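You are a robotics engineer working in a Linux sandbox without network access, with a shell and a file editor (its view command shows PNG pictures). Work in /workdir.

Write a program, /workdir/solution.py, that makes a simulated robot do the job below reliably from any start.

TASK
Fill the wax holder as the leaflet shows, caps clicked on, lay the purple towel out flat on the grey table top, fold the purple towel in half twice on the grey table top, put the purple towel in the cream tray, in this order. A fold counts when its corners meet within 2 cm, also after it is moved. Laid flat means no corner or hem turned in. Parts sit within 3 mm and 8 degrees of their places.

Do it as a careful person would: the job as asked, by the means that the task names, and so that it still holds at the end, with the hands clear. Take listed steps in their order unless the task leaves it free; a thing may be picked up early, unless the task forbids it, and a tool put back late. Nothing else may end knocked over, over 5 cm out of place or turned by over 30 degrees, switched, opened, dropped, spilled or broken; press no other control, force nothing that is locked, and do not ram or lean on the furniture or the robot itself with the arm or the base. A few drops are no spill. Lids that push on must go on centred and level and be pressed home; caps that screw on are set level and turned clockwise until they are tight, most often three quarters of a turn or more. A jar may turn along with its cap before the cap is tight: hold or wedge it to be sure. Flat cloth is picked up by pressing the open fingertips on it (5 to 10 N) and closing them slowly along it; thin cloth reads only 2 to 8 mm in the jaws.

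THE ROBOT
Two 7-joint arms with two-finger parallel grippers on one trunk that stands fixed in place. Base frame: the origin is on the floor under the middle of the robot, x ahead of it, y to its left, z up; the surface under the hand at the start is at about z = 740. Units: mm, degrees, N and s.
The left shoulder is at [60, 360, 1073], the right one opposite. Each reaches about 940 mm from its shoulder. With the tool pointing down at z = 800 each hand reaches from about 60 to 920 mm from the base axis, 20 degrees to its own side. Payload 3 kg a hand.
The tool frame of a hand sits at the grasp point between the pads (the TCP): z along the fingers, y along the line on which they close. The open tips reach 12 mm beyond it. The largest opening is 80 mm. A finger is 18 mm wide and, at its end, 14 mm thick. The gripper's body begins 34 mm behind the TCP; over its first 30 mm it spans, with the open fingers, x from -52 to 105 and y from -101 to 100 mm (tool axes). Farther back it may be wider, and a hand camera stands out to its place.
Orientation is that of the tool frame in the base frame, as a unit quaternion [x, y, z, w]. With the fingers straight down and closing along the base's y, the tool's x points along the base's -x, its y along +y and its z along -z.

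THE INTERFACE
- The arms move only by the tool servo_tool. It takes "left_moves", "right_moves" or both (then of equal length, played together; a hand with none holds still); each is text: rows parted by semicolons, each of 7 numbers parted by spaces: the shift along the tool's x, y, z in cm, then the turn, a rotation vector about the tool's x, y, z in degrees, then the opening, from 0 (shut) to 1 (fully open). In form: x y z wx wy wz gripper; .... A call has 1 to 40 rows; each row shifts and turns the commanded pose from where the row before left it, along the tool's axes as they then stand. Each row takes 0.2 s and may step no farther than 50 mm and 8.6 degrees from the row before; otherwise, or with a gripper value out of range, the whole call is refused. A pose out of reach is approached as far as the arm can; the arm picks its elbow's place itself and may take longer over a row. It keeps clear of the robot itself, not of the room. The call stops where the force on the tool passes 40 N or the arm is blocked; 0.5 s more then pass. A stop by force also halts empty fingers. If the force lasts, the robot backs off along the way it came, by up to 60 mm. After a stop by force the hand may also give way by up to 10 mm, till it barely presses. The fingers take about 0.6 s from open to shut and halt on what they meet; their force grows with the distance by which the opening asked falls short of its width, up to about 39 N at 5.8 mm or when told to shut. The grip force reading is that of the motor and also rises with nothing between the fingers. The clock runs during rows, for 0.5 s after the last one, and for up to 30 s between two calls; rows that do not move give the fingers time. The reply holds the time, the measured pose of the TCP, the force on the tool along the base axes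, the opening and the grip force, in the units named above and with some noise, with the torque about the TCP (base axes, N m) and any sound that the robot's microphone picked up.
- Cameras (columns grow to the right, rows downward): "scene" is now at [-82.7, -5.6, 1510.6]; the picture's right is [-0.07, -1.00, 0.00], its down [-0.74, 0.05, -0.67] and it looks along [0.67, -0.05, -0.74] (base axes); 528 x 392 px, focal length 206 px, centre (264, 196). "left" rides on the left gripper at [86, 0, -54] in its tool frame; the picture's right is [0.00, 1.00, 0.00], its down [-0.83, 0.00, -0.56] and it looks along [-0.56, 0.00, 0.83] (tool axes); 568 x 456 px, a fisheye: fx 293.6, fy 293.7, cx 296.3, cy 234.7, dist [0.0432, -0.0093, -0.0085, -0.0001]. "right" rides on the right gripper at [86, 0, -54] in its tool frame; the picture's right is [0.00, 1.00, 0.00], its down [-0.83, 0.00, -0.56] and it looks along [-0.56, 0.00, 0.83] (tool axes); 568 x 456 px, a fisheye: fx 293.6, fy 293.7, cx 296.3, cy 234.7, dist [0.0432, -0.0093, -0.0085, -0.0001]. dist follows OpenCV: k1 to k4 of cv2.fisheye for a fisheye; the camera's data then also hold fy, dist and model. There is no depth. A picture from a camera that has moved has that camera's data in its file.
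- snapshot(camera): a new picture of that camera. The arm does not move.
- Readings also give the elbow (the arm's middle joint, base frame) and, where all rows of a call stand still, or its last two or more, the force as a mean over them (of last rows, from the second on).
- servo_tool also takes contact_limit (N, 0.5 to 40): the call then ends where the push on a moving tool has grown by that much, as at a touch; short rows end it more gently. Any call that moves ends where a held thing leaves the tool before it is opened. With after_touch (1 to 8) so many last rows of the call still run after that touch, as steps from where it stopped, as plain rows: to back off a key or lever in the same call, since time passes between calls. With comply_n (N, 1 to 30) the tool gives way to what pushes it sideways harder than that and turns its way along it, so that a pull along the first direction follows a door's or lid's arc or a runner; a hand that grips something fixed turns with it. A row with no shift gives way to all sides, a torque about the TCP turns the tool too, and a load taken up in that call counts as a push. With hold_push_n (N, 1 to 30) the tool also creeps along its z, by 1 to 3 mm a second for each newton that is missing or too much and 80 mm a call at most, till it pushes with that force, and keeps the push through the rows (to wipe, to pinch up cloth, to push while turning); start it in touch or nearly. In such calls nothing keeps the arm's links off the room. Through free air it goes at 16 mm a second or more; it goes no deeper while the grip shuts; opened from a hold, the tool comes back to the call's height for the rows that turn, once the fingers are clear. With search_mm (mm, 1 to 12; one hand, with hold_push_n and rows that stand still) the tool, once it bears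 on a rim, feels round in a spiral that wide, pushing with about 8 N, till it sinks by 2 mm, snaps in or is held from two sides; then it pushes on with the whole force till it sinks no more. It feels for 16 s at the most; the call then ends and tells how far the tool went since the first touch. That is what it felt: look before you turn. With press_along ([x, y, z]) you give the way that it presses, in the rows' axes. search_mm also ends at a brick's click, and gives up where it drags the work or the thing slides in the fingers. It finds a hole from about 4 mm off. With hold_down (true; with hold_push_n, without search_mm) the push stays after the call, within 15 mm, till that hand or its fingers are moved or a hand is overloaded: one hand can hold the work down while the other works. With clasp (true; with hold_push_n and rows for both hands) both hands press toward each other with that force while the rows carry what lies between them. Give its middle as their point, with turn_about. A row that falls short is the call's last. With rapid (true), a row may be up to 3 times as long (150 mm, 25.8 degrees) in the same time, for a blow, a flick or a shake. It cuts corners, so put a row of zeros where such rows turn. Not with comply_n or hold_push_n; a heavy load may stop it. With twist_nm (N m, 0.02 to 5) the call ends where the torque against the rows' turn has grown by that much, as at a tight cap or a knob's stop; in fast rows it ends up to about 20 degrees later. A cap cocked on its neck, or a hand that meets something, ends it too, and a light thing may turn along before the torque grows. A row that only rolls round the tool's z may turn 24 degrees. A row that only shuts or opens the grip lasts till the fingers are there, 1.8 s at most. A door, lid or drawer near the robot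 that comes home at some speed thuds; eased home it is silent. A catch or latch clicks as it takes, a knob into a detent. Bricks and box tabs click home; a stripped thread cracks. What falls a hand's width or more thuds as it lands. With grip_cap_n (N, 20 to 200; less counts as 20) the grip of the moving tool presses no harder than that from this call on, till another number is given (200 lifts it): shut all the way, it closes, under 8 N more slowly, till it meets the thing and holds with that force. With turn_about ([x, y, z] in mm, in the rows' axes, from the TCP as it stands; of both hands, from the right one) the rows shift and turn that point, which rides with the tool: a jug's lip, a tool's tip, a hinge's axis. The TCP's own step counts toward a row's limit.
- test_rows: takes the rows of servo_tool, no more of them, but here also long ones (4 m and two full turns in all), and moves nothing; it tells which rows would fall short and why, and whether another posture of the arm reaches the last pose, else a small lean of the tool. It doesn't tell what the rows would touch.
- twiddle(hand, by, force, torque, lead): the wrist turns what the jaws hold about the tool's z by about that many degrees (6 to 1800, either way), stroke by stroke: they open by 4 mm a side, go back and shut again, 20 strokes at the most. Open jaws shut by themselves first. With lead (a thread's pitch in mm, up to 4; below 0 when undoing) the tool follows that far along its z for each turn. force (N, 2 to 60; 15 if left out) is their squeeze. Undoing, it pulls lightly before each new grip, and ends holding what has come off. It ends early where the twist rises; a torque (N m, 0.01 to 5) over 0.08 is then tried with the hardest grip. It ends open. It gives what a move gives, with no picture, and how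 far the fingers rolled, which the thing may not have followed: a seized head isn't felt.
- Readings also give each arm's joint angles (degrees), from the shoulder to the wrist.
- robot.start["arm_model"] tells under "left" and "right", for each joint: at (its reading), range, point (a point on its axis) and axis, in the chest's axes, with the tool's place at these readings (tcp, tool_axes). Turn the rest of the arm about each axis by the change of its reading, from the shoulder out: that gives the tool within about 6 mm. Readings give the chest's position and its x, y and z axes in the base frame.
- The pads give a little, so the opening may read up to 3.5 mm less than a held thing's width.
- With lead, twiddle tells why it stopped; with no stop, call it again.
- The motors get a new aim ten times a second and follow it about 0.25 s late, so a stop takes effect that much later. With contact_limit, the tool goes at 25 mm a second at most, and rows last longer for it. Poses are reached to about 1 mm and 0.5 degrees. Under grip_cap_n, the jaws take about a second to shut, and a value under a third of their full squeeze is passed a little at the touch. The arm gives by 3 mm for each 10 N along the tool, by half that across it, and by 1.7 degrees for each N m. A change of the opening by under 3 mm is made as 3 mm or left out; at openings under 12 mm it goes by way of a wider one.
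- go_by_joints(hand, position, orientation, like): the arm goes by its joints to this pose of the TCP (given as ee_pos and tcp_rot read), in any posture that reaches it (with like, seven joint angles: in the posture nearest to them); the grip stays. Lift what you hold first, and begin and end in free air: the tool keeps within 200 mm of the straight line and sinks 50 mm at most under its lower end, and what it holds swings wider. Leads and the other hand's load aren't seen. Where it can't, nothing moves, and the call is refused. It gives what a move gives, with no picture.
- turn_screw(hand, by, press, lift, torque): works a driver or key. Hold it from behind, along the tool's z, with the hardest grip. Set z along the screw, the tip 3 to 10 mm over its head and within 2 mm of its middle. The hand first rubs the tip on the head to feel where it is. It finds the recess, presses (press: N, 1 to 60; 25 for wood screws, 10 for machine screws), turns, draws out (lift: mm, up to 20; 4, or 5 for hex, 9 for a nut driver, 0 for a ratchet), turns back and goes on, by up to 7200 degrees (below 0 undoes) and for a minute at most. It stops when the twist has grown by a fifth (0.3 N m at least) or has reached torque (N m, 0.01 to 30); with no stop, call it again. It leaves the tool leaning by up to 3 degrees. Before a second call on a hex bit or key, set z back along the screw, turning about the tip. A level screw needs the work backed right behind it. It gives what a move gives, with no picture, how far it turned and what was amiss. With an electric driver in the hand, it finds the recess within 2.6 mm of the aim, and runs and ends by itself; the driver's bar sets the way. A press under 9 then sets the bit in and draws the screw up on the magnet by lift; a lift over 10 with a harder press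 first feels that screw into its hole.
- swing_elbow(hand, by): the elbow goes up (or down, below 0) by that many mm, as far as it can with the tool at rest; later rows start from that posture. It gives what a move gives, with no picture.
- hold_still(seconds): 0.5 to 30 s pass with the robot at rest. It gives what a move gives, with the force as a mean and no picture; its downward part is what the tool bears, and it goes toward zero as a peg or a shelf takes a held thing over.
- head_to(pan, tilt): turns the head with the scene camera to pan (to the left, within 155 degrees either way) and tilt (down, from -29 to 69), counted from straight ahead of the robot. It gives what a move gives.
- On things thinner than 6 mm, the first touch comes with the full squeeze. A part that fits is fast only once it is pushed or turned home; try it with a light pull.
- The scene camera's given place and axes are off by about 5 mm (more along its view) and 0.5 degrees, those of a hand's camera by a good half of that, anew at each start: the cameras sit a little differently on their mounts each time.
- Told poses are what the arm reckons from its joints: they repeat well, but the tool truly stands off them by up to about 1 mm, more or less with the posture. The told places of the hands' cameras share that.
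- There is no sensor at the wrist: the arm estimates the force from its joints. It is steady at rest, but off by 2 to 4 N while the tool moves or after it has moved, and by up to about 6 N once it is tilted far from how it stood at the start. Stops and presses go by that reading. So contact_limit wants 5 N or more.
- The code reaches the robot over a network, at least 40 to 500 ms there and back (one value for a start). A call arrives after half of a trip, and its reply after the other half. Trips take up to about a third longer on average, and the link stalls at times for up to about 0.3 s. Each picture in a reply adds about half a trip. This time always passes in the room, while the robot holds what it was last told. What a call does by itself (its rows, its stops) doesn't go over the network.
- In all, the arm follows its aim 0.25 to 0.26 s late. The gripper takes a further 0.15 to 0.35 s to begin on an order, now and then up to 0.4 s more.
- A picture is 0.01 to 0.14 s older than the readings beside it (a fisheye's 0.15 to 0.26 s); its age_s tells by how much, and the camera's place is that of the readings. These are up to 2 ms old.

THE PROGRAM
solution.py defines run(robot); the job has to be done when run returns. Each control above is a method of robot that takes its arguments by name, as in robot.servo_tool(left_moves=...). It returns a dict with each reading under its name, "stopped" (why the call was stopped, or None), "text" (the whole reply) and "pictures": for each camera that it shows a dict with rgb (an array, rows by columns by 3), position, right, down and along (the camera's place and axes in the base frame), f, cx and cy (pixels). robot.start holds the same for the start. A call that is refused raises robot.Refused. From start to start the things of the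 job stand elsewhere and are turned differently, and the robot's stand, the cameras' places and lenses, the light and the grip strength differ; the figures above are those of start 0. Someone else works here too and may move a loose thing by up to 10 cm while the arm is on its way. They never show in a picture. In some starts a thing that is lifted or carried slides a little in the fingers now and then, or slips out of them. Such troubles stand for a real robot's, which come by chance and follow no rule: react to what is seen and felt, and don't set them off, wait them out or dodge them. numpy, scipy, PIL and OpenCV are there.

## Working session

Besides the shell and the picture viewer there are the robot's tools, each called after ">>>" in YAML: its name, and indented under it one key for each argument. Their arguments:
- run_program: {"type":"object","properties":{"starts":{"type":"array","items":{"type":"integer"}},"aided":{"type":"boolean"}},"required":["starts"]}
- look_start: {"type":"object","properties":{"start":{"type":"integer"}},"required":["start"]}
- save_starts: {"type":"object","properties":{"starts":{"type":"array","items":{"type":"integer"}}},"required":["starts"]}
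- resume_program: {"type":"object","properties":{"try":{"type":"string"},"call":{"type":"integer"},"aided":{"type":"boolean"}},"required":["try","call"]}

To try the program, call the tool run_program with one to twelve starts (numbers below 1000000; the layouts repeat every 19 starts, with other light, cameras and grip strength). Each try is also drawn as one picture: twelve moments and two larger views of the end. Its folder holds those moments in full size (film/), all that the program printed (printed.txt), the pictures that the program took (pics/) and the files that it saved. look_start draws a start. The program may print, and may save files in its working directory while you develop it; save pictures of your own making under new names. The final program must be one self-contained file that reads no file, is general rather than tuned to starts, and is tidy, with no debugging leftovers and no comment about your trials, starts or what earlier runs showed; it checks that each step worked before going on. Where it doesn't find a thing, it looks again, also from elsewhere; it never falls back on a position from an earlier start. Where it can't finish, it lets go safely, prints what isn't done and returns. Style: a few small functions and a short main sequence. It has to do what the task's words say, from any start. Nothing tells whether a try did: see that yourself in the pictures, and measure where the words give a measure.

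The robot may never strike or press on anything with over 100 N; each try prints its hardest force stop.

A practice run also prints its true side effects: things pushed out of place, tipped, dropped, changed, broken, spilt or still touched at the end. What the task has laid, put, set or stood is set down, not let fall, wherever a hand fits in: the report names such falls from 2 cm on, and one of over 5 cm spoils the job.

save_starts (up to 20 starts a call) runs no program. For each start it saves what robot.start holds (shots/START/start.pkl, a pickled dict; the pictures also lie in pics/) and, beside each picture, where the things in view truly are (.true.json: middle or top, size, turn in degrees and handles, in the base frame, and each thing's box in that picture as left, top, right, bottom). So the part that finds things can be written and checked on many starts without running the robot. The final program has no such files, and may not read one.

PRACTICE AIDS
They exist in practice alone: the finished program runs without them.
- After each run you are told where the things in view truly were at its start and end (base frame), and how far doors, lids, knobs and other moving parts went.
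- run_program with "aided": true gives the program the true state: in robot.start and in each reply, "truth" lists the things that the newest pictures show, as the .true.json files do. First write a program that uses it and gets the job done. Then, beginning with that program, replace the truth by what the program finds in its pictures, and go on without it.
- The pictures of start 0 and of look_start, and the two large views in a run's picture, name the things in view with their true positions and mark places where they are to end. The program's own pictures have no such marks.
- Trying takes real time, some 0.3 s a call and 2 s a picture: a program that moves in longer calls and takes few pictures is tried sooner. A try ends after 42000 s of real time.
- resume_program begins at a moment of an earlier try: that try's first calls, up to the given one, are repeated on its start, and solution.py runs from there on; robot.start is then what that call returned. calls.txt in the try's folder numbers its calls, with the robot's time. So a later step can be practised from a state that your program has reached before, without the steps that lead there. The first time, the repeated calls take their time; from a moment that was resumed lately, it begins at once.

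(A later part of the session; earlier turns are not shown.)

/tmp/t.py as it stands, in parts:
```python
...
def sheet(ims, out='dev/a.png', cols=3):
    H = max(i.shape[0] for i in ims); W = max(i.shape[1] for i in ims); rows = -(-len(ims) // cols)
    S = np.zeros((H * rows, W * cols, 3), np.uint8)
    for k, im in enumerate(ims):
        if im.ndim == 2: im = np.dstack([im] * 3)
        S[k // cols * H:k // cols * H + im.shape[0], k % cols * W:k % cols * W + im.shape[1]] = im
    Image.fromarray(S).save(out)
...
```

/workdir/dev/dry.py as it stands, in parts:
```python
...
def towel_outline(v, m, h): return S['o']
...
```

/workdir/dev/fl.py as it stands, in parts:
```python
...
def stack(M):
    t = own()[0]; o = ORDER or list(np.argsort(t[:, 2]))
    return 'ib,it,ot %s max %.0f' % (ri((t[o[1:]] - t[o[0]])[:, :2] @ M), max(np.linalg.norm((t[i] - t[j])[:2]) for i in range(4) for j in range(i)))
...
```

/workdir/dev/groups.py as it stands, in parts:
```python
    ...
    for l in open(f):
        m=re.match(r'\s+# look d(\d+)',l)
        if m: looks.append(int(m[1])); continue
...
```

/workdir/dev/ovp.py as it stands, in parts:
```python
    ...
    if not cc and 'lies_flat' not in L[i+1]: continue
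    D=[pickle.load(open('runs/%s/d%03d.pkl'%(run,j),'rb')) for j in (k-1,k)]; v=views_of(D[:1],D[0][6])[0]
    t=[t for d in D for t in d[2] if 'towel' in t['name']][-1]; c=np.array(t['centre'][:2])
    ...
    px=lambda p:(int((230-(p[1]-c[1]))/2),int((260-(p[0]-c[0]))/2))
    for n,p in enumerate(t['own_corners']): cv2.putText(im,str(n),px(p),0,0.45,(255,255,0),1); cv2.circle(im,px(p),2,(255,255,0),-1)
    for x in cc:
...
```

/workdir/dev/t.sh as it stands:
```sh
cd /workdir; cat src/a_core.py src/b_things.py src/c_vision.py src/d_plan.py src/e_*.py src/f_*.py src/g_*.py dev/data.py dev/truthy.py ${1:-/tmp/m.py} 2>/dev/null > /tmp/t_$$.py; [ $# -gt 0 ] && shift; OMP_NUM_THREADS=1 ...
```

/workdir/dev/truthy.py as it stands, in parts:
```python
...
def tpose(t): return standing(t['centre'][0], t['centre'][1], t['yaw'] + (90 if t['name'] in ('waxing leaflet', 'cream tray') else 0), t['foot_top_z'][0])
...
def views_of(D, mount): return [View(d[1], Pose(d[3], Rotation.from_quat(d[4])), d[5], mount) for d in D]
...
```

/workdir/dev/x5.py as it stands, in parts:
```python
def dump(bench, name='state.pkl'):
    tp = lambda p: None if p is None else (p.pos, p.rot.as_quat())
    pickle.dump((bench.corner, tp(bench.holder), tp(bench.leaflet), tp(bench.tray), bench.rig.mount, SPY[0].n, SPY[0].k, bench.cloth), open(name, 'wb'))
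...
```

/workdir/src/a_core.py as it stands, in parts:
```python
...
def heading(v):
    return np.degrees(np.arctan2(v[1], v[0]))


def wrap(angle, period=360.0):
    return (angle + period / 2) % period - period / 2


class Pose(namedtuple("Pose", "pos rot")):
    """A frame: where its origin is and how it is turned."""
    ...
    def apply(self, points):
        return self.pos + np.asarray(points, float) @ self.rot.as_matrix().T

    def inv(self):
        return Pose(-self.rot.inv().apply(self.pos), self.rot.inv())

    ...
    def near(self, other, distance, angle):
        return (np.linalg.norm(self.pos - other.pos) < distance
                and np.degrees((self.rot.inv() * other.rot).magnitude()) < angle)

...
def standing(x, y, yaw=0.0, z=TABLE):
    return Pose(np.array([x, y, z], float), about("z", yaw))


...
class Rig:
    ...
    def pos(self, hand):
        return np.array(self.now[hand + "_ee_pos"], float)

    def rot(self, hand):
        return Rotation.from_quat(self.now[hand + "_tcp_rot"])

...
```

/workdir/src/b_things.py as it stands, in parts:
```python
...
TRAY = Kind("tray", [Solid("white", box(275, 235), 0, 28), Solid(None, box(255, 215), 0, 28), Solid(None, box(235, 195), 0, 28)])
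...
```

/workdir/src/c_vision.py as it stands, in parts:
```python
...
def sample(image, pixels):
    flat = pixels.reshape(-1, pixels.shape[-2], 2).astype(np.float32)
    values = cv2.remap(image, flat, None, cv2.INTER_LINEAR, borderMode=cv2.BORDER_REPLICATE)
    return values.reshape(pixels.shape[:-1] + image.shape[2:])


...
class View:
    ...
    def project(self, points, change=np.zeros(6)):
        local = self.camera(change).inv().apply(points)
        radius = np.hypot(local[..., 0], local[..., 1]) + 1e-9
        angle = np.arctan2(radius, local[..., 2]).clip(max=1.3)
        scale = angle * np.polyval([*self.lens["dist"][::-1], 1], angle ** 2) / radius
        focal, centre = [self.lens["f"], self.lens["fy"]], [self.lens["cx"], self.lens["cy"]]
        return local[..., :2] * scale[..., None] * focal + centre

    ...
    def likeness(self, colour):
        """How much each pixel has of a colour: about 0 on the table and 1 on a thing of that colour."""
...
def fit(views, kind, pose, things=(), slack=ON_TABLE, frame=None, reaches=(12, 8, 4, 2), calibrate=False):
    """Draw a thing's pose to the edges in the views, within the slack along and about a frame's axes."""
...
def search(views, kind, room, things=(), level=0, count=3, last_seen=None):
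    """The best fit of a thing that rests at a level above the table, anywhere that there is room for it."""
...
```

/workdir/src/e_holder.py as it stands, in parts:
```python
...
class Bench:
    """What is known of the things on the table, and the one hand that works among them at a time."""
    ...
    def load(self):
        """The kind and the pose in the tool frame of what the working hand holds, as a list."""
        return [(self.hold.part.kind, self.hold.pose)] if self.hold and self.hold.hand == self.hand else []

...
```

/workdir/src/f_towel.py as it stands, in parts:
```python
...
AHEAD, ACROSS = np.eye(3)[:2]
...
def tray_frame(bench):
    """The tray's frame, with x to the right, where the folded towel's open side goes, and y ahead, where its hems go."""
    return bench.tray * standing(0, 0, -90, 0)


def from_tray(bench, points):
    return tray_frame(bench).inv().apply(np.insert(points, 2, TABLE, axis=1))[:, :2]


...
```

```bash
cd /workdir && for f in runs/1{16,20,22}_start*/printed.txt; do echo "$(basename $(dirname $f)) $(grep -o 't[0-9]* s[0-9]* [e0-9 ]*' $f | tail -1) | $(grep '^p[0-9]' $f | tail -1 | cut -c1-60)"; done; grep -n "own\|ob\b" runs/122_start446/log.txt | tail -12 | cut -c1-200; cat dev/fl.py | cut -c1-220
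```

```text
116_start414  | 
116_start415  | 
116_start416  | 
116_start417  | 
116_start418  | 
116_start419  | 
116_start420  | 
116_start421  | 
116_start422  | 
116_start423  | 
116_start424  | 
116_start425  | 
120_start420  | 
120_start426  | 
120_start427  | 
120_start428  | 
120_start429  | 
120_start430  | 
120_start431  | 
120_start432  | 
120_start433  | 
120_start434  | 
120_start435  | 
120_start436  | 
122_start437 t19 s12 e12 e11   | p20 s22 s15 e16 e14 e12 done
122_start438 t24 s17 e11 e12   | p15 s17 s12 e6 e5 e5 done
122_start439  | 
122_start440 t23 s13 e14 e9   | p18 s19 s16 e17 e17 e17 done
122_start441 t22 s11 e16 e13   | p21 s20 s10 e12 e12 e12 done
122_start442 t29 s15 e14 e15   | p21 s21 s14 e15 done
122_start443  | 
122_start444  | 
122_start445 t25 s21 e17 e15   | p27 s28 s24 e14 e13 e10 done
122_start446 t25 s19 e21 e17   | p19 s20 s14 e25 e26 e25 done
122_start447 t28 s23 e18 e17   | p32 s36 s29 e23 e22 e18 done
122_start448 t24 s9 e14 e14   | p23 s23 s13 e14 e17 done
575:   #   hem [[460,137],[457,-162]] own [[456,-161,748],[462,135,757],[872,133,743],[871,-164,749]]
583:   #   hem [[343,109],[341,-132]] own [[456,-161,748],[462,135,757],[872,133,743],[871,-164,749]]
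585:   #   hem [[724,134],[722,-162]] own [[456,-161,748],[462,135,757],[872,133,743],[871,-164,749]]
593:   #   hem [[724,129],[714,-168]] own [[576,-166,871],[585,127,868],[742,128,743],[735,-168,750]]
604:   # OVER d076 seen [[538,132],[536,-167],[732,-176],[739,126]] sides [299,197,302,201] area 0.495 own [[727,-177,749],[741,113,748],[738,128,743],[732,-167,745]] open 0.52 gaps [290,305,15,11,280
624:   # OVER d078 seen [[482,57],[478,-143],[777,-139],[776,62]] sides [200,299,201,294] area 0.487 own [[773,60,749],[497,60,749],[483,60,743],[763,65,745]] open 0.51 gaps [276,290,14,11,266,280]
626:   #   hem [[482,57],[478,-143]] own [[773,60,749],[497,60,749],[483,60,743],[763,65,745]]
634:   #   hem [[480,61],[477,-148]] own [[773,60,749],[497,60,749],[483,60,743],[763,65,745]]
640:   #   hem [[483,34],[479,-101]] own [[773,60,749],[497,60,749],[483,60,743],[763,65,745]]
642:   #   hem [[708,61],[708,-140]] own [[773,60,749],[497,60,749],[483,60,743],[763,65,745]]
650:   #   hem [[716,60],[706,-145]] own [[749,54,750],[615,52,837],[622,51,824],[743,59,746]]
661:   # OVER d084 seen [[602,67],[603,-147],[754,-149],[757,62]] sides [214,152,211,155] area 0.267 own [[749,55,749],[758,54,760],[731,61,763],[743,60,743]] open 0.27 gaps [9,19,28,8,16,12]
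FL = {}
_so = swing_over
def swing_over(bench, starts, far, how, shares):
    rig = bench.rig
    if shares[0][0] < 0.2: FL['start'] = {h: rig.pos(h) for h in SIDE}; FL['w'] = [rig.width(h) for h in SIDE]
    else: FL['seen'] = far.copy(); FL['mid'] = own()[0]
    _so(bench, starts, far, how, shares)
    FL['end'] = {h: rig.pos(h) for h in SIDE}
_fold = fold
def fold(bench, outline, how):
    FL.clear(); FL['pre'] = own()[0]
    try: return _fold(bench, outline, how)
    finally:
        t = own()[0]
        if t is not None and FL.get('mid') is not None:
            pre, mid = FL['pre'], FL['mid']; s = 'F%d w%s' % (how.layers, FL['w'])
            if how.layers == 1:
                far = sorted(np.argsort(-pre[:, 0])[:2], key=lambda i: -pre[i, 1]); near = sorted(np.argsort(pre[:, 0])[:2], key=lambda i: -pre[i, 1])
                FL1[:] = near
                side = unit((mid[far[0]] - mid[far[1]])[:2]); M = np.array([[side[1], -side[0]], side]).T
                for k, h in enumerate(SIDE):
                    f = mid[far[k], :2]
                    s += ' | %s L%.0f seen%s end%s moved%s err%s' % (h[0], ((f - FL['start'][h][:2]) @ M)[0], ri((FL['seen'][k] - f) @ M), ri((FL['end'][h][:2] - f) @ M), ri((t[far[k], :2] - f) @ M), ri((t[near[k]] - t[f
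            else:
                far = np.argsort(-pre[:, 0])[:2]; near = np.argsort(pre[:, 0])[:2]
                ob, ib = sorted(far, key=lambda i: pre[i, 2]); ot, it = sorted(near, key=lambda i: pre[i, 2]); ORDER[:] = [ob, ib, it, ot]
                side = unit(FL['seen'][0] - FL['seen'][1]); M = np.array([[side[1], -side[0]], side]).T; f = mid[ob, :2]
                s += ' pre far%s near%s | L%.0f seen%s mid%s end%s moved%s | %s' % (ri((pre[ib] - pre[ob])[:2] @ M), ri((pre[it] - pre[ot])[:2] @ M), ((f - FL['start']['left'][:2]) @ M)[0], ri((FL['seen'][0] - f) @ M), r
            LOG(s)
FL1, ORDER = [], []
def stack(M):
    t = own()[0]; o = ORDER or list(np.argsort(t[:, 2]))
    return 'ib,it,ot %s max %.0f' % (ri((t[o[1:]] - t[o[0]])[:, :2] @ M), max(np.linalg.norm((t[i] - t[j])[:2]) for i in range(4) for j in range(i)))
_pit = put_in_tray
def put_in_tray(bench, outline):
    try: return _pit(bench, outline)
    finally:
        if own()[0] is not None:
            s = 'TRAY ' + stack(TRAYM(bench)); print(s); LOG(s)
def TRAYM(bench):
    x = bench.tray.rot.apply([1, 0, 0])[:2] * (1 if bench.tray.pos[0] > 520 else -1); return np.array([[-x[1], x[0]], -x]).T

_sc = gather
def gather(bench, outline):
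    r = _sc(bench, outline); bench.rig.look('right'); c = corners_in(outline); a = ahead_of(c)
    s = 'SCOOP %s w %.1f z %.1f %s' % (r, bench.rig.width('right'), bench.rig.pos('right')[2], '' if own()[0] is None else stack(np.array([a, [-a[1], a[0]]]).T)); print(s); LOG(s)
    return r
_if = is_folded
def is_folded(outline, how, *a):
    r = _if(outline, how, *a); s = ' is_folded %s %s %.3f' % (r, ri(sides_of(corners_in(outline))), area_of(outline)); r or print(s); LOG(s); return r

def TRAYM(bench): return tray_frame(bench).rot.as_matrix()[:2, :2]
def gather(bench, outline):
    r = _sc(bench, outline); s = 'SCOOP %s w %.1f' % (r, bench.rig.width('right')); r or print(s); LOG(s); return r
put_in_tray = _pit
_ss = see_stack
def see_stack(bench, *a):
    import sys; o = _ss(bench, *a); t = own()[0]; f = tray_frame(bench); p = f.inv().apply(np.insert(o, 2, 740, axis=1))[:, :2]
    if t is not None: s = ' %s %s z%s %s%s' % (sys._getframe(1).f_code.co_name[:6], stack(TRAYM(bench)), ri(t[ORDER or slice(None), 2] - t[:, 2].min()), ri(p.min(0)), ri(p.max(0))); print(s[1] + s.split()[4], end=' '); L
    return o
_ga = gather
def gather(bench, outline):
    print(' gather at call', SPY[0].n); return _ga(bench, outline)
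```

```bash
cd /workdir && grep -n "ib,it,ot" -B1 runs/122_start446/log.txt | grep -v "^--" | cut -c1-170 | tail -24; grep "# look" runs/122_start446/log.txt | tail -7; cat dev/pk.py
```

```text
662-   #  is_folded True [214,152,211,155] 0.267
663:   # F2 w[6.2, 15.7] pre far[10,-5] near[14,0] | L259 seen[6,1] mid[6,-5] end[-26,-30] moved[0,1] | ib,it,ot [[6,-5],[15,-6],[-12,1]] max 28
685-   #  is_folded True [151,203,157,205] 0.257
686:   #  turn_t ib,it,ot [[7,-5],[16,-5],[-8,0]] max 25 z[0,6,17,21] [-347,-104][-176,107]
697-   #  is_folded True [146,208,144,207] 0.247
698:   #  square ib,it,ot [[5,-5],[8,-7],[-9,1]] max 19 z[0,6,17,21] [-270,-108][-120,104]
709-   #  is_folded True [147,207,140,207] 0.244
710:   #  even_u ib,it,ot [[2,-6],[2,-19],[-8,-1]] max 21 z[0,5,29,30] [-270,-107][-119,104]
721-   #  is_folded True [148,207,145,207] 0.248
722:   #  even_u ib,it,ot [[4,-6],[5,-13],[-6,0]] max 17 z[0,5,20,21] [-272,-109][-119,104]
743-   #  is_folded True [151,205,153,214] 0.264
744:   #  put_in ib,it,ot [[7,-6],[15,-9],[-2,-1]] max 19 z[0,4,15,17] [-73,-113][87,103]
755-   #  is_folded True [153,197,156,203] 0.255
756:   #  square ib,it,ot [[6,-4],[15,-6],[-4,0]] max 20 z[0,5,15,18] [-70,-65][89,142]
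767-   #  is_folded True [144,205,143,211] 0.247
768:   #  square ib,it,ot [[6,-7],[6,-12],[-3,-1]] max 14 z[0,4,19,19] [-36,-75][113,139]
779-   #  is_folded True [146,206,137,210] 0.245
780:   #  even_u ib,it,ot [[1,-7],[2,-25],[-4,-2]] max 25 z[0,5,26,30] [-35,-74][113,140]
791-   #  is_folded True [146,207,137,210] 0.246
792:   #  even_u ib,it,ot [[1,-7],[1,-26],[-3,-2]] max 26 z[0,5,26,31] [-35,-75][114,140]
803-   #  is_folded True [147,206,138,210] 0.246
804:   #  even_u ib,it,ot [[2,-8],[2,-25],[1,-1]] max 25 z[0,5,22,25] [-35,-74][114,140]
   # look d091
   # look d092
   # look d093
   # look d094
   # look d095
   # look d096
   # look d097
import sys, glob
from PIL import Image
ims = []
for a in sys.argv[1:]:
    if '_' in a: fs = [f for f in sorted(glob.glob('/workdir/runs/' + a + '/pics/*.png'), key=lambda f: int(f.split('/')[-1].split('_')[0])) if 'scene' not in f and '/000_' not in f]; continue
    ims.append(Image.open(fs[int(a) - 1]).resize((426, 342)))
n = min(3, len(ims)); W = Image.new('RGB', (426 * n, 342 * ((len(ims) + 2) // 3)))
for i, m in enumerate(ims): W.paste(m, (426 * (i % 3), 342 * (i // 3)))
W.save('/workdir/dev/a.png')
```

View /workdir/runs/122_start446/film.png

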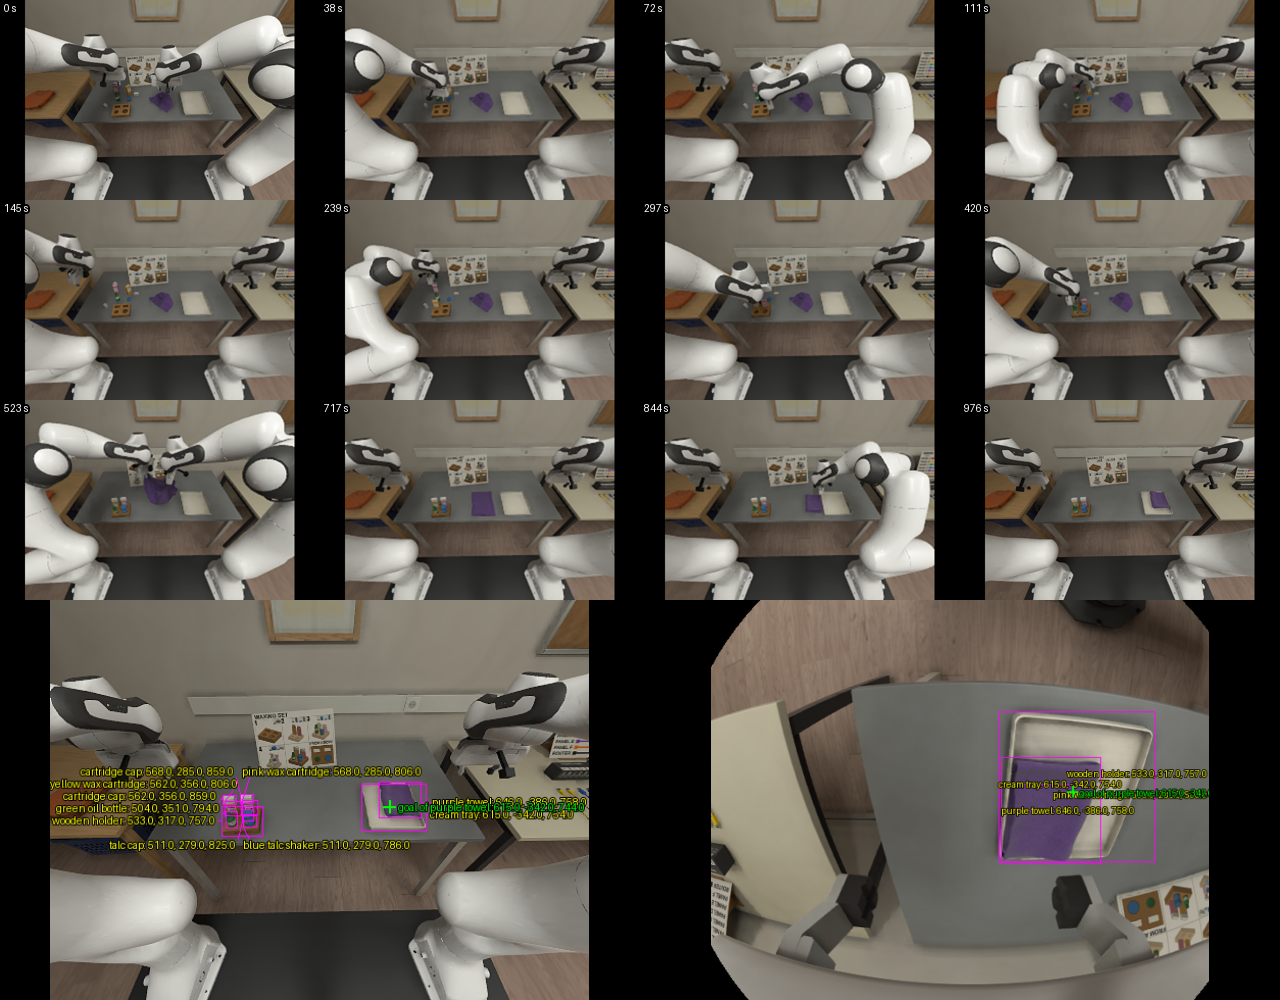

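```bash
cd /workdir && cat > /tmp/s.py <<'E'
import glob, re, json, numpy as np
R = []
for f in sorted(glob.glob('runs/1[12][0-9]_start*/log.txt')):
    if f.split('/')[1][:3] not in ('114','115','116','120','122'): continue
    L = open(f).read().splitlines()
    idx = [i for i, l in enumerate(L) if '# F2 w' in l]
    if not idx: continue
    l = L[idx[-1]]
    w = json.loads(re.search(r'w(\[.*?\])', l).group(1)); far = json.loads(re.search(r'far(\[.*?\])', l).group(1)); near = json.loads(re.search(r'near(\[.*?\])', l).group(1))
    S = [(m.group(1), json.loads(m.group(2)), int(m.group(3))) for m in (re.search(r'(\w+|\|) ib,it,ot (\[\[.*?\]\]) max (\d+)', x) for x in L[idx[-1]:]) if m]
    a = np.array(S[0][1]); p = [s for s in S if s[0] == 'put_in']
    if not p: continue
    b = np.array(p[-1][1]); e = np.array(S[-1][1])
    print(f.split('/')[1][:3], f.split('/')[1][-3:], 'w%4.1f' % w[0], 'pre %3d %3d' % (far[0], near[0]), '| F2 x', a[:, 0], 'y', a[:, 1], '| lay x', b[:, 0], 'y', b[:, 1], '| end x', e[:, 0], 'y', e[:, 1], S[-1][2])
    R.append(np.r_[far[0], near[0], a[:, 0], a[:, 1], b[:, 0], b[:, 1], e[:, 0], e[:, 1], S[-1][2]])
R = np.array(R); np.set_printoptions(precision=1, suppress=True, linewidth=200); print(R.mean(0)); print(R.std(0))
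E
python3 /tmp/s.py | sed 's/  */ /g' | tail -42
```

```text
114 380 w 4.7 pre 10 16 | F2 x [ 9 19 -5] y [ -6 -14 2] | lay x [ 5 12 -8] y [-6 -7 8] | end x [ 3 3 -4] y [ -8 -13 0] 15
114 382 w 6.9 pre 11 14 | F2 x [11 24 6] y [ -9 -15 -5] | lay x [ 7 15 -5] y [ 0 2 12] | end x [ 4 8 -8] y [0 0 5] 17
114 383 w 6.3 pre 12 19 | F2 x [12 25 -1] y [-2 -1 4] | lay x [ 9 18 -8] y [-6 -6 8] | end x [ 5 10 -13] y [-5 -5 2] 24
114 388 w 6.2 pre 13 19 | F2 x [11 28 3] y [-9 -1 -1] | lay x [ 8 20 6] y [ -7 -4 -42] | end x [ 4 9 11] y [ -5 -2 -32] 34
114 389 w 4.7 pre 11 18 | F2 x [10 21 -1] y [-1 -6 -9] | lay x [10 21 4] y [-10 -11 -12] | end x [ 9 16 5] y [-1 -5 -4] 17
114 393 w 6.5 pre 11 16 | F2 x [11 20 -3] y [-6 -4 3] | lay x [ 2 11 -15] y [ 4 -1 13] | end x [ -2 2 -25] y [ 4 -1 7] 28
114 394 w 6.4 pre 14 16 | F2 x [ 6 26 17] y [ -1 -14 -6] | lay x [ 2 18 5] y [ 1 -2 6] | end x [1 7 4] y [ 1 -2 4] 7
114 396 w 6.5 pre 11 17 | F2 x [10 26 12] y [ 0 -5 -12] | lay x [ 8 17 1] y [ -5 -4 -11] | end x [10 11 1] y [-2 -2 -8] 12
114 401 w 6.0 pre 11 16 | F2 x [ 7 23 9] y [-10 -10 -7] | lay x [ 5 18 -3] y [ 0 3 13] | end x [ 2 8 -4] y [-1 1 5] 13
122 437 w 6.1 pre 14 17 | F2 x [ 8 20 2] y [-5 -3 -6] | lay x [ 2 11 -9] y [11 14 15] | end x [-3 2 -6] y [12 12 9] 12
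122 438 w 5.8 pre 9 17 | F2 x [ 8 18 -8] y [-5 -5 3] | lay x [ 4 15 0] y [-1 0 2] | end x [-5 0 -4] y [0 0 0] 5
122 440 w 6.7 pre 13 14 | F2 x [ 9 21 -2] y [-4 -5 -2] | lay x [-2 10 -8] y [16 15 14] | end x [ 1 6 -1] y [16 16 13] 17
122 441 w 5.2 pre 15 17 | F2 x [ 7 23 12] y [ 0 -4 -11] | lay x [ 6 21 7] y [ -4 -4 -10] | end x [1 6 4] y [ -1 -4 -11] 12
122 442 w 7.0 pre 16 17 | F2 x [11 28 13] y [-14 -11 -3] | lay x [ 7 21 8] y [-6 -4 8] | end x [ 5 10 13] y [-7 -5 6] 15
122 445 w 6.8 pre 14 18 | F2 x [ 4 14 -11] y [-3 -5 3] | lay x [ 6 16 -9] y [ 2 2 12] | end x [-2 1 -7] y [1 0 6] 10
122 446 w 6.2 pre 10 14 | F2 x [ 6 15 -12] y [-5 -6 1] | lay x [ 7 15 -2] y [-6 -9 -1] | end x [2 2 1] y [ -8 -25 -1] 25
122 447 w 5.9 pre 12 15 | F2 x [ 2 13 -15] y [ -5 -11 1] | lay x [ 1 13 -16] y [-1 -4 9] | end x [ -4 1 -11] y [-3 -7 6] 18
122 448 w 4.9 pre 14 17 | F2 x [14 27 13] y [-1 -4 -8] | lay x [11 22 9] y [-4 -7 -6] | end x [ 6 11 14] y [-3 -7 -9] 17
[12.3 16.5 8.7 21.7 1.6 -4.8 -6.9 -2.9 5.4 16.3 -2.4 -1.2 -1.5 2.1 2.1 6.3 -1.7 -0.6 -2.7 -0.1 16.6]
[ 1.9 1.5 2.9 4.5 9.4 3.7 4.3 5.1 3.3 3.7 7.6 6.3 6.7 13.8 4.1 4.4 9.5 6.1 8.4 10. 7.1]
```

```bash
cd /workdir && cat > /tmp/m.py <<'E'
import re
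ims = []
for s in (445, 446, 447, 448, 438, 441):
    folder = 'runs/122_start%d' % s; L = open(folder + '/log.txt').read().splitlines()
    last = None; seq = []
    for l in L:
        m = re.search(r'# look d(\d+)', l)
        if m: last = int(m.group(1))
        m = re.search(r'(\w+) ib,it,ot (\[\[.*?\]\]) max (\d+)', l)
        if m: seq.append((m.group(1), last, json.loads(m.group(2))))
    k = max(i for i, q in enumerate(seq) if q[0] == 'square')
    for q in seq[k:k + 2]:
        d = pickle.load(open(folder + '/d%03d.pkl' % q[1], 'rb')); v = views_of([d], d[6])[0]
        t = [t for t in d[2] if 'towel' in t['name']][-1]; c = np.array(t['own_corners']).mean(0)
        g = c[:2] + np.stack(np.mgrid[20:-100:-0.5, 80:-25:-0.5], -1)
        px = v.project(np.insert(g.reshape(-1, 2), 2, 768, axis=1)).reshape(g.shape).astype(np.float32)
        im = cv2.remap(v.rgb.astype(np.float32), px[..., 0], px[..., 1], cv2.INTER_CUBIC)
        im = (im * 130 / np.median(im[100:200, 20:120])).clip(0, 255).astype(np.uint8)
        cv2.putText(im, '%d it%d ot%d' % (s, q[2][1][0], q[2][2][0]), (3, 230), 0, 0.5, (255, 255, 0)); ims.append(im)
sheet(ims, cols=6)
E
sh dev/t.sh
```

```text
(no output)
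```

View /workdir/dev/a.png

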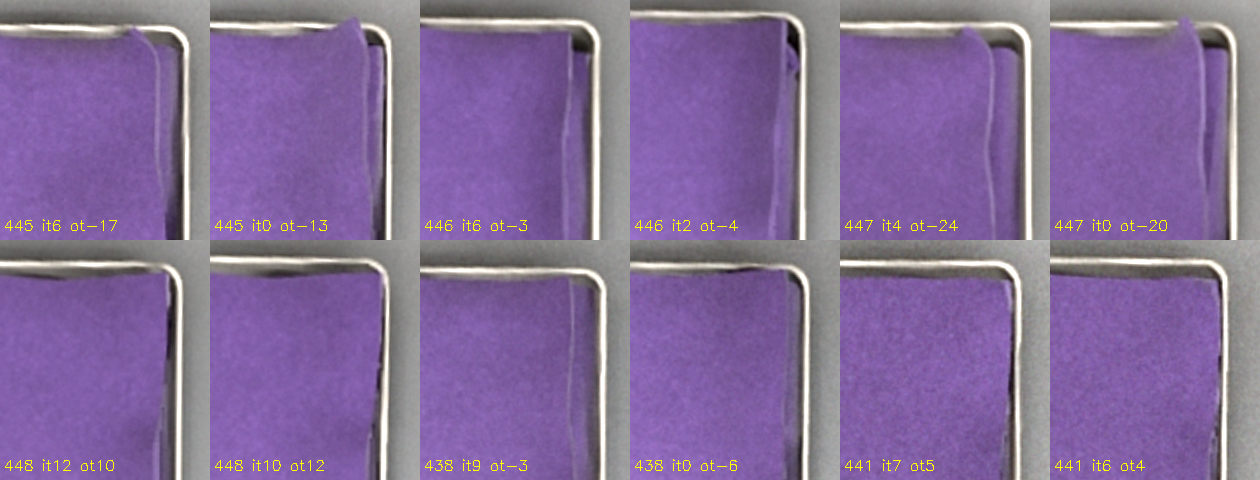

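```bash
cd /workdir && cat > dev/hemdata.py <<'E'
import re
out = []
for f in sorted(glob.glob('runs/1[12][0-9]_start*/log.txt')):
    folder = f[:-8]
    if int(folder[5:8]) < 114: continue
    last = None; k = 0
    for l in open(f).read().splitlines():
        m = re.search(r'# look d(\d+)', l)
        if m: last = int(m.group(1))
        m = re.search(r'#  (\w+) ib,it,ot (\[\[.*?\]\]) max (\d+) z(\[.*?\])', l)
        if m and m.group(1) in ('square', 'even_u', 'stroke'):
            d = pickle.load(open(folder + '/d%03d.pkl' % last, 'rb'))
            t = [t for t in d[2] if t['name'] == 'purple towel']; tr = [t for t in d[2] if t['name'] == 'cream tray']
            if not t or not tr: continue
            out.append((folder, last, m.group(1), json.loads(m.group(2)), int(m.group(3)), json.loads(m.group(4)), np.array(t[-1]['own_corners']), np.array(t[-1]['centre']), tr[-1]))
pickle.dump(out, open('dev/hem.pkl', 'wb')); print(len(out), len({o[0] for o in out}), sorted({o[0][5:8] for o in out}))
E
sh dev/t.sh dev/hemdata.py; sed -n 1,110p src/c_vision.py
```

```text
69 9 ['122']


# ---------------------------------------------------------------- seeing

# Middle of the hue, its tolerance and the least saturation.
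HUES = {"yellow": (42, 11, 0.45), "wood": (30, 14, 0.33), "pink": (344, 20, 0.25),
        "green": (132, 35, 0.25), "blue": (210, 20, 0.25), "purple": (268, 26, 0.18)}
LIT_FROM_ABOVE = ("white", "dark")
CELL = 4.0
GRID = np.stack(np.meshgrid(np.arange(140, 1200, CELL), np.arange(-700, 800, CELL), indexing="ij"), -1)
LEVELS = (8, 22, 40, 62, 88)
ON_TABLE = np.array([30, 30, 0, 0, 0, 30])
MOUNT_SLACK = np.array([3, 3, 6, 0.3, 0.3, 0.3])


def sample(image, pixels):
    flat = pixels.reshape(-1, pixels.shape[-2], 2).astype(np.float32)
    values = cv2.remap(image, flat, None, cv2.INTER_LINEAR, borderMode=cv2.BORDER_REPLICATE)
    return values.reshape(pixels.shape[:-1] + image.shape[2:])


def light_of(rgb):
    """The colour cast of a picture and the brightness of what is grey in it."""
    pixels, cast = rgb[::3, ::3][rgb[::3, ::3].max(2) > 45], 1
    hues = pixels / pixels.mean(1, keepdims=True)
    for tolerance in (0.24, 0.18, 0.14):
        spread = np.ptp(hues / cast, axis=1)
        grey = spread < max(tolerance, np.percentile(spread, 20))
        cast = np.median(hues[grey], axis=0)
    return cast, np.median(pixels[grey])


class View:
    """A picture from a hand's camera; mount is the correction of the camera's told place."""

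    def __init__(self, picture, tool, opening, mount):
        self.lens, self.tool, self.mount, self.maps = picture, tool, mount, {}
        axes = np.array([picture["right"], picture["down"], picture["along"]], float)
        self.told = Pose(np.array(picture["position"], float), Rotation.from_matrix(axes.T))
        self.hand = [block(low - [1, 1, 0], high + 1) for low, high in [BODY[0], *fingers(opening + 2)]]
        rgb = picture["rgb"].astype(np.float32)
        soft = cv2.GaussianBlur(rgb, (0, 0), 0.9)
        cast, self.level = light_of(soft)
        self.rgb, self.soft = rgb / cast, soft / cast

    def camera(self, change=np.zeros(6)):
        return self.told * nudge(self.mount + change)

    def project(self, points, change=np.zeros(6)):
        local = self.camera(change).inv().apply(points)
        radius = np.hypot(local[..., 0], local[..., 1]) + 1e-9
        angle = np.arctan2(radius, local[..., 2]).clip(max=1.3)
        scale = angle * np.polyval([*self.lens["dist"][::-1], 1], angle ** 2) / radius
        focal, centre = [self.lens["f"], self.lens["fy"]], [self.lens["cx"], self.lens["cy"]]
        return local[..., :2] * scale[..., None] * focal + centre

    def sees(self, points, things=()):
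        """Whether each point is in the picture and hidden neither by the hand nor by the things."""
        pixels, eye = self.project(points), self.camera().pos
        seen = ((pixels > 5) & (pixels < np.array(self.rgb.shape[1::-1]) - 6)).all(1)
        seen &= np.linalg.norm(pixels - [self.lens["cx"], self.lens["cy"]], axis=1) < 1.03 * self.lens["f"]
        for solids, pose in [(self.hand, self.tool)] + [(kind.solids, pose) for kind, pose in things]:
            into = pose.inv()
            for solid in solids:
                seen[seen] = ~solid.blocks(into.apply(eye), into.apply(points[seen]))
        return seen

    def likeness(self, colour):
        """How much each pixel has of a colour: about 0 on the table and 1 on a thing of that colour."""
        if colour not in self.maps:
            low, high = self.soft.min(2), self.soft.max(2)
            if colour in ("dark", "shaded"):
                value = -np.log(high + 8) / 0.45
            elif colour == "rim":
                value = cv2.morphologyEx(np.log(high + 8), cv2.MORPH_TOPHAT, np.ones((7, 7))) / 0.2 - 0.2
            elif colour == "grey":
                value = (high - low < 0.1 * high + 2) & (abs(np.log((high + 1) / self.level)) < 0.6)
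            elif colour == "cream":
                value = np.log((self.soft[..., 0] + 8) / (self.soft[..., 2] + 8)) / 0.12
            elif colour == "white":
                around = cv2.medianBlur(high.clip(0, 255).astype(np.uint8), 131)
                value = (np.log((low + 8) / (np.minimum(around, self.level) + 8)) / 0.45).clip(0)
            else:
                middle, tolerance, least = HUES[colour]
                hue = cv2.cvtColor(self.soft, cv2.COLOR_RGB2HSV)[..., 0]
                value = (2.5 * (1 - abs(wrap(hue - middle)) / tolerance)).clip(0, 1)
                value *= (((high - low) / (high + 4) - least) / 0.2 + 0.5).clip(0, 1)
            self.maps[colour] = value.astype(np.float32)
        return self.maps[colour]

    def level_plane(self, grid, height):
        """Where a grid's points at a height above the table are in the picture, and which are seen."""
        key = (*grid[0, 0], height)
        if key not in self.maps:
            points = np.dstack([grid, np.full(grid.shape[:2], TABLE + height)])
            seen = self.sees(points[1::3, 1::3].reshape(-1, 3)).reshape(points[1::3, 1::3].shape[:2])
            seen = cv2.resize(seen.astype(np.uint8), grid.shape[1::-1], interpolation=cv2.INTER_NEAREST)
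            self.maps[key] = self.project(points), seen
        return self.maps[key]


def evidence(views, colour, height):
    """The mean likeness that the views give to the grid's points at a height."""
    total, count = 0, 0
    for view in views:
        pixels, seen = view.level_plane(GRID, height)
        total, count = total + seen * sample(view.likeness(colour), pixels).clip(max=1.4), count + seen
    return (total / np.maximum(count, 1.5)).astype(np.float32)
```

```bash
cd /workdir && grep "ib,it,ot" runs/120_start431/log.txt | tail -4 | cut -c1-150; grep "ib,it,ot\|own" runs/116_start415/log.txt | tail -4 | cut -c1-150; ls -d runs/11[7-9]* runs/121*; grep "ib,it,ot" runs/118*/log.txt | tail -3 | cut -c1-170; ls runs/120_start431/*.pkl | wc -l;  ls runs/116_start415/*.pkl | wc -l; df -h . | tail -1
```

```text
   #  square ib,it,ot [[34,-4],[44,-1],[23,2]] max 44 z0,0,36 [-52,-67][112,144]
   #  square ib,it,ot [[43,-2],[51,-1],[37,1]] max 51 z0,0,35 [-35,-72][113,140]
   #  still_ ib,it,ot [[27,-1],[33,0],[29,-7]] max 33 z1,0,48 [-31,-75][115,139]
   #  put_to ib,it,ot [[31,0],[34,-1],[31,-5]] max 34 z0,6,39 [-32,-75][115,139]
   #  still_ ib,it,ot [[1,9],[16,6],[-6,21]] max 27 z5,0,23 [-57,-113][110,108]
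   #  square ib,it,ot [[1,10],[17,7],[-6,16]] max 25 z5,0,23 [-58,-71][109,142]
   #  square ib,it,ot [[1,9],[5,7],[-6,16]] max 17 z6,0,29 [-38,-78][114,140]
   #  still_ ib,it,ot [[1,9],[6,7],[-2,13]] max 13 z7,0,50 [-34,-81][118,141]
runs/117_start421
runs/118_start418
runs/119_start418
runs/121_start431
91
157
/dev/vda        252G   20G   62G  24% /
```

```bash
cd /workdir && cat > dev/hemdata.py <<'E'
import re
out = []
for f in sorted(glob.glob('runs/1[12][0-9]_start*/log.txt')):
    folder = f[:-8]
    if int(folder[5:8]) < 112: continue
    last = None; k = 0
    for l in open(f).read().splitlines():
        m = re.search(r'# look d(\d+)', l)
        if m: last = int(m.group(1))
        m = re.search(r'#  (\w+) ib,it,ot (\[\[.*?\]\]) max (\d+)', l)
        if m and m.group(1) != 'turn_t' and last:
            d = pickle.load(open(folder + '/d%03d.pkl' % last, 'rb'))
            t = [t for t in d[2] if t['name'] == 'purple towel']; tr = [t for t in d[2] if t['name'] == 'cream tray']
            if not t or not tr: continue
            v = views_of([d], d[6])[0]; b = Bench(None); p = tpose(tr[-1]); b.tray = fit([v], TRAY, standing(*p.pos[:2], wrap(heading(p.rot.apply(AHEAD)), 180))).pose
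            o = towel_outline([v], np.array(t[-1]['centre'][:2], float), 20); P = from_tray(b, o)
            if min(abs(P[:, 0].max() - 114), abs(P[:, 0].max() + 118)) > 12: continue
            C = tray_frame(b).inv().apply(np.array(t[-1]['own_corners'], float)); S = np.array([[0, 0]] + json.loads(m.group(2)))
            order = [np.linalg.norm(C[:, :2] - C[:, :2].mean(0) - (s - S.mean(0)), axis=1).argmin() for s in S]
            out.append(dict(folder=folder, k=last, name=m.group(1), gap=int(m.group(3)), C=C[order], outline=o, tray=(b.tray.pos, b.tray.rot.as_quat())))
pickle.dump(out, open('dev/hem.pkl', 'wb')); print(len(out), len({o['folder'] for o in out}))
E
sh dev/t.sh dev/hemdata.py
cat > dev/hem.py <<'E'
def top_edge(bench, view, outline):
    """How far the top layer's edge, a light line, lies short of the layers below it near the corners."""
    points = from_tray(bench, outline)
    far = points[points[:, 0] > points[:, 0].max() - 35, 1].max()
    side = points[points[:, 1] > far - 35, 0].max()
    along, back = np.arange(4, 30.), np.arange(0, 45, 0.5)
    slopes = np.linspace(-0.4, 0.6, 21)
    x = side - back[None, :, None] + slopes[:, None, None] * (along - 4)
    spots = np.stack(np.broadcast_arrays(x, far - along, 24), -1)
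    shade = np.log(sample(view.rgb.sum(2), view.project(tray_frame(bench).apply(spots))) + 1)
    ridge = ndimage.gaussian_filter1d(shade, 1.2, axis=1)
    ridge = ridge.mean(2)
    ridge = (ridge - ndimage.grey_opening(ridge, (1, 11)))[:, 10:-4]
    i, j = np.unravel_index(ridge.argmax(), ridge.shape)
    return back[10 + j], ridge.max(), slopes[i], side
H = pickle.load(open('dev/hem.pkl', 'rb')); R = []
for h in H:
    d = pickle.load(open(h['folder'] + '/d%03d.pkl' % h['k'], 'rb')); v = views_of([d], d[6])[0]
    b = Bench(None); b.tray = Pose(h['tray'][0], Rotation.from_quat(h['tray'][1]))
    r = top_edge(b, v, h['outline']); C = h['C']
    R.append((C[:, 0].max() - C[3, 0], r[0], r[1], r[2], r[3] - C[3, 0]))
R = np.array(R); pickle.dump(R, open('/tmp/R.pkl', 'wb'))
im = np.full((500, 1000, 3), 255, np.uint8)
for k in range(0, 50, 10): cv2.line(im, (k * 10 + 20, 0), (k * 10 + 20, 500), (200,) * 3); cv2.line(im, (k * 10 + 520, 0), (k * 10 + 520, 500), (200,) * 3); cv2.line(im, (0, 480 - k * 10), (1000, 480 - k * 10), (200,) * 3)
for t, e, s, *_ in R:
    cv2.circle(im, (int(t * 10 + 20), int(480 - e * 10)), 3, (0, 0, 255) if s > 0.03 else (255, 0, 0), -1); cv2.circle(im, (int(t * 10 + 520), int(480 - s * 2000)), 3, (0, 0, 255) if abs(e - t) < 7 else (255, 0, 0), -1)
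Image.fromarray(im).save('dev/a.png')
E
sh dev/t.sh dev/hem.py
```

```text
384 65
```

View /workdir/dev/a.png

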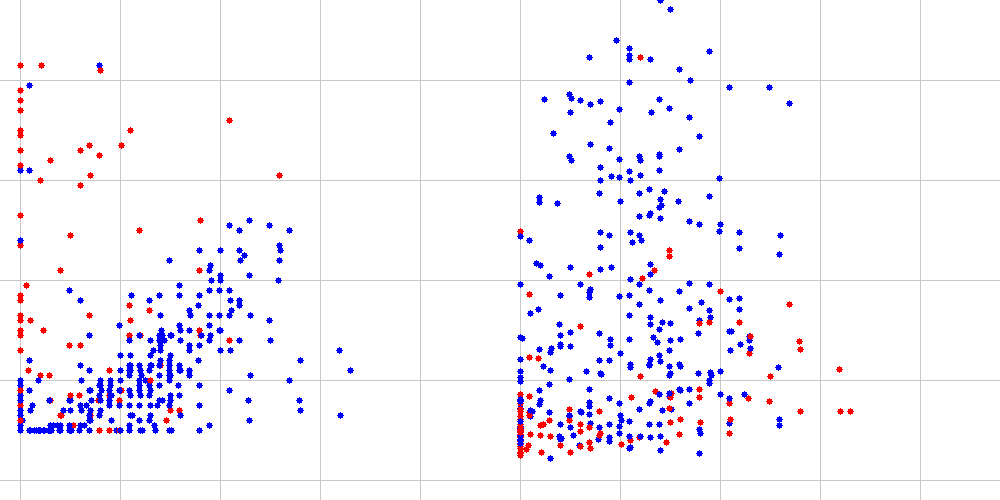

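```bash
cd /workdir && cat > dev/hem2.py <<'E'
H = pickle.load(open('dev/hem.pkl', 'rb')); R = pickle.load(open('/tmp/R.pkl', 'rb')); ims = []
mode = sys.argv[1] if len(sys.argv) > 1 else 'miss'
for h, r in zip(H, R):
    if (r[0] > 17 and r[1] < r[0] - 7) if mode == 'miss' else (r[1] > 14 and r[1] > r[0] + 7):
        d = pickle.load(open(h['folder'] + '/d%03d.pkl' % h['k'], 'rb')); v = views_of([d], d[6])[0]
        b = Bench(None); b.tray = Pose(h['tray'][0], Rotation.from_quat(h['tray'][1])); P = from_tray(b, h['outline'])
        Y, X = np.mgrid[15:-70:-0.5, -65:15:0.5]; g = tray_frame(b).apply(np.dstack([X + P[:, 0].max(), Y + P[:, 1].max(), X * 0 + 24]))
        px = v.project(g).astype(np.float32); im = cv2.remap(v.rgb.astype(np.float32), px[..., 0], px[..., 1], cv2.INTER_CUBIC)
        im = (im * 120 / np.median(im[80:150, 10:80])).clip(0, 255).astype(np.uint8)
        cv2.putText(im, '%s %s %d/%d' % (h['folder'][-3:], h['name'][:2], r[0], r[1]), (3, 160), 0, 0.45, (255, 255, 0)); ims.append(im)
print(len(ims)); sheet(ims[:24], cols=8)
E
sh dev/t.sh dev/hem2.py
```

```text
20
```

View /workdir/dev/a.png

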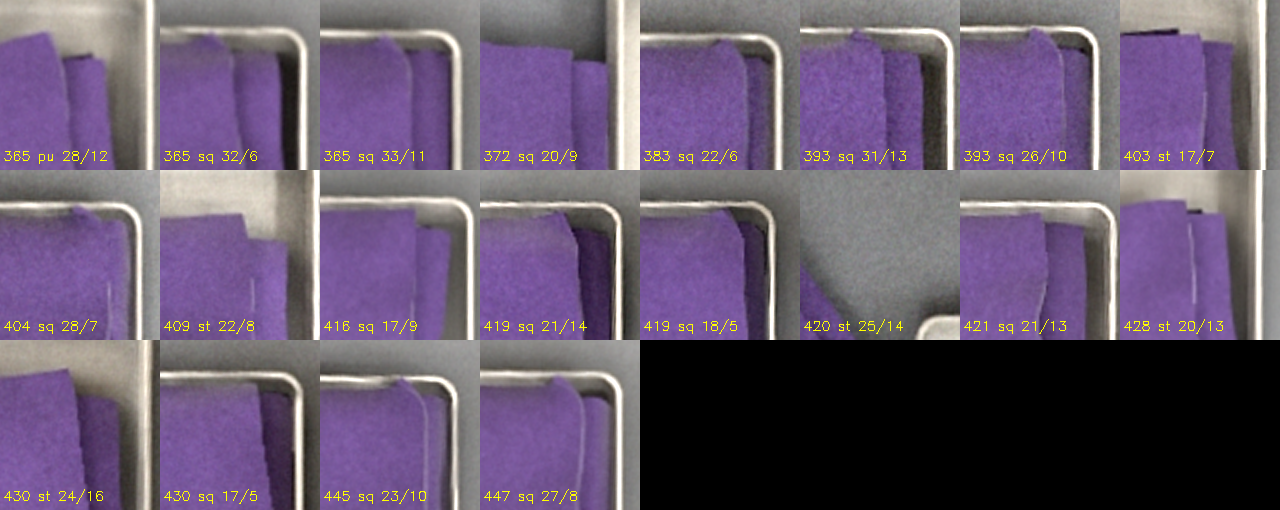

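```bash
cd /workdir && cat > dev/hem.py <<'E'
def top_edge(bench, view, outline, n=22, sig=1.0, cap=0.06, rel=0.6, least=0.014):
    points = from_tray(bench, outline)
    far = points[points[:, 0] > points[:, 0].max() - 45, 1].max()
    side = points[points[:, 1] > far - 35, 0].max()
    slope, back, along = np.mgrid[-0.3:0.71:0.05, 0:45:0.5, 2:n]
    pixels = view.project(tray_frame(bench).apply(np.stack([side - back + slope * along, far - along, 24 + 0 * back], -1)))
    purple = sample(view.likeness("purple"), pixels) > 0.6
    shade = np.log(sample(view.rgb.sum(2), pixels) + 1)
    shade = np.where(purple, shade, np.median(shade[purple]) - 0.2)
    drop = ndimage.gaussian_filter1d(shade, 2 * sig, axis=1, order=1) * 2
    drop = (drop.clip(-cap, cap) * (back - slope * along > 6)).mean(2).max(0)
    peaks = np.flatnonzero((drop == ndimage.maximum_filter1d(drop, 9)) & (drop > max(least, rel * drop.max())))
    return (0.5 * peaks[-1] if len(peaks) else 0), drop.max()
H = [h for h in pickle.load(open('dev/hem.pkl', 'rb'))]; R = []
for h in H:
    d = pickle.load(open(h['folder'] + '/d%03d.pkl' % h['k'], 'rb')); v = views_of([d], d[6])[0]
    b = Bench(None); b.tray = Pose(h['tray'][0], Rotation.from_quat(h['tray'][1]))
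    try: r = top_edge(b, v, h['outline'])
    except Exception: r = (0, 0)
    C = h['C']; R.append((C[:, 0].max() - C[3, 0], *r))
R = np.nan_to_num(np.array(R)); pickle.dump(R, open('/tmp/R.pkl', 'wb'))
im = np.full((500, 1000, 3), 255, np.uint8)
for k in range(0, 50, 10): cv2.line(im, (k * 10 + 20, 0), (k * 10 + 20, 500), (200,) * 3); cv2.line(im, (k * 10 + 520, 0), (k * 10 + 520, 500), (200,) * 3); cv2.line(im, (0, 480 - k * 10), (1000, 480 - k * 10), (200,) * 3)
for t, e, s, *_ in R:
    cv2.circle(im, (int(t * 10 + 20), int(480 - e * 10)), 3, (0, 0, 255), -1); cv2.circle(im, (int(t * 10 + 520), int(480 - s * 5000)), 3, (0, 0, 255) if abs(e - t) < 7 else (255, 0, 0), -1)
Image.fromarray(im).save('dev/a.png')
E
sh dev/t.sh dev/hem.py 2>&1 | tail -3
```

```text
(no output)
```

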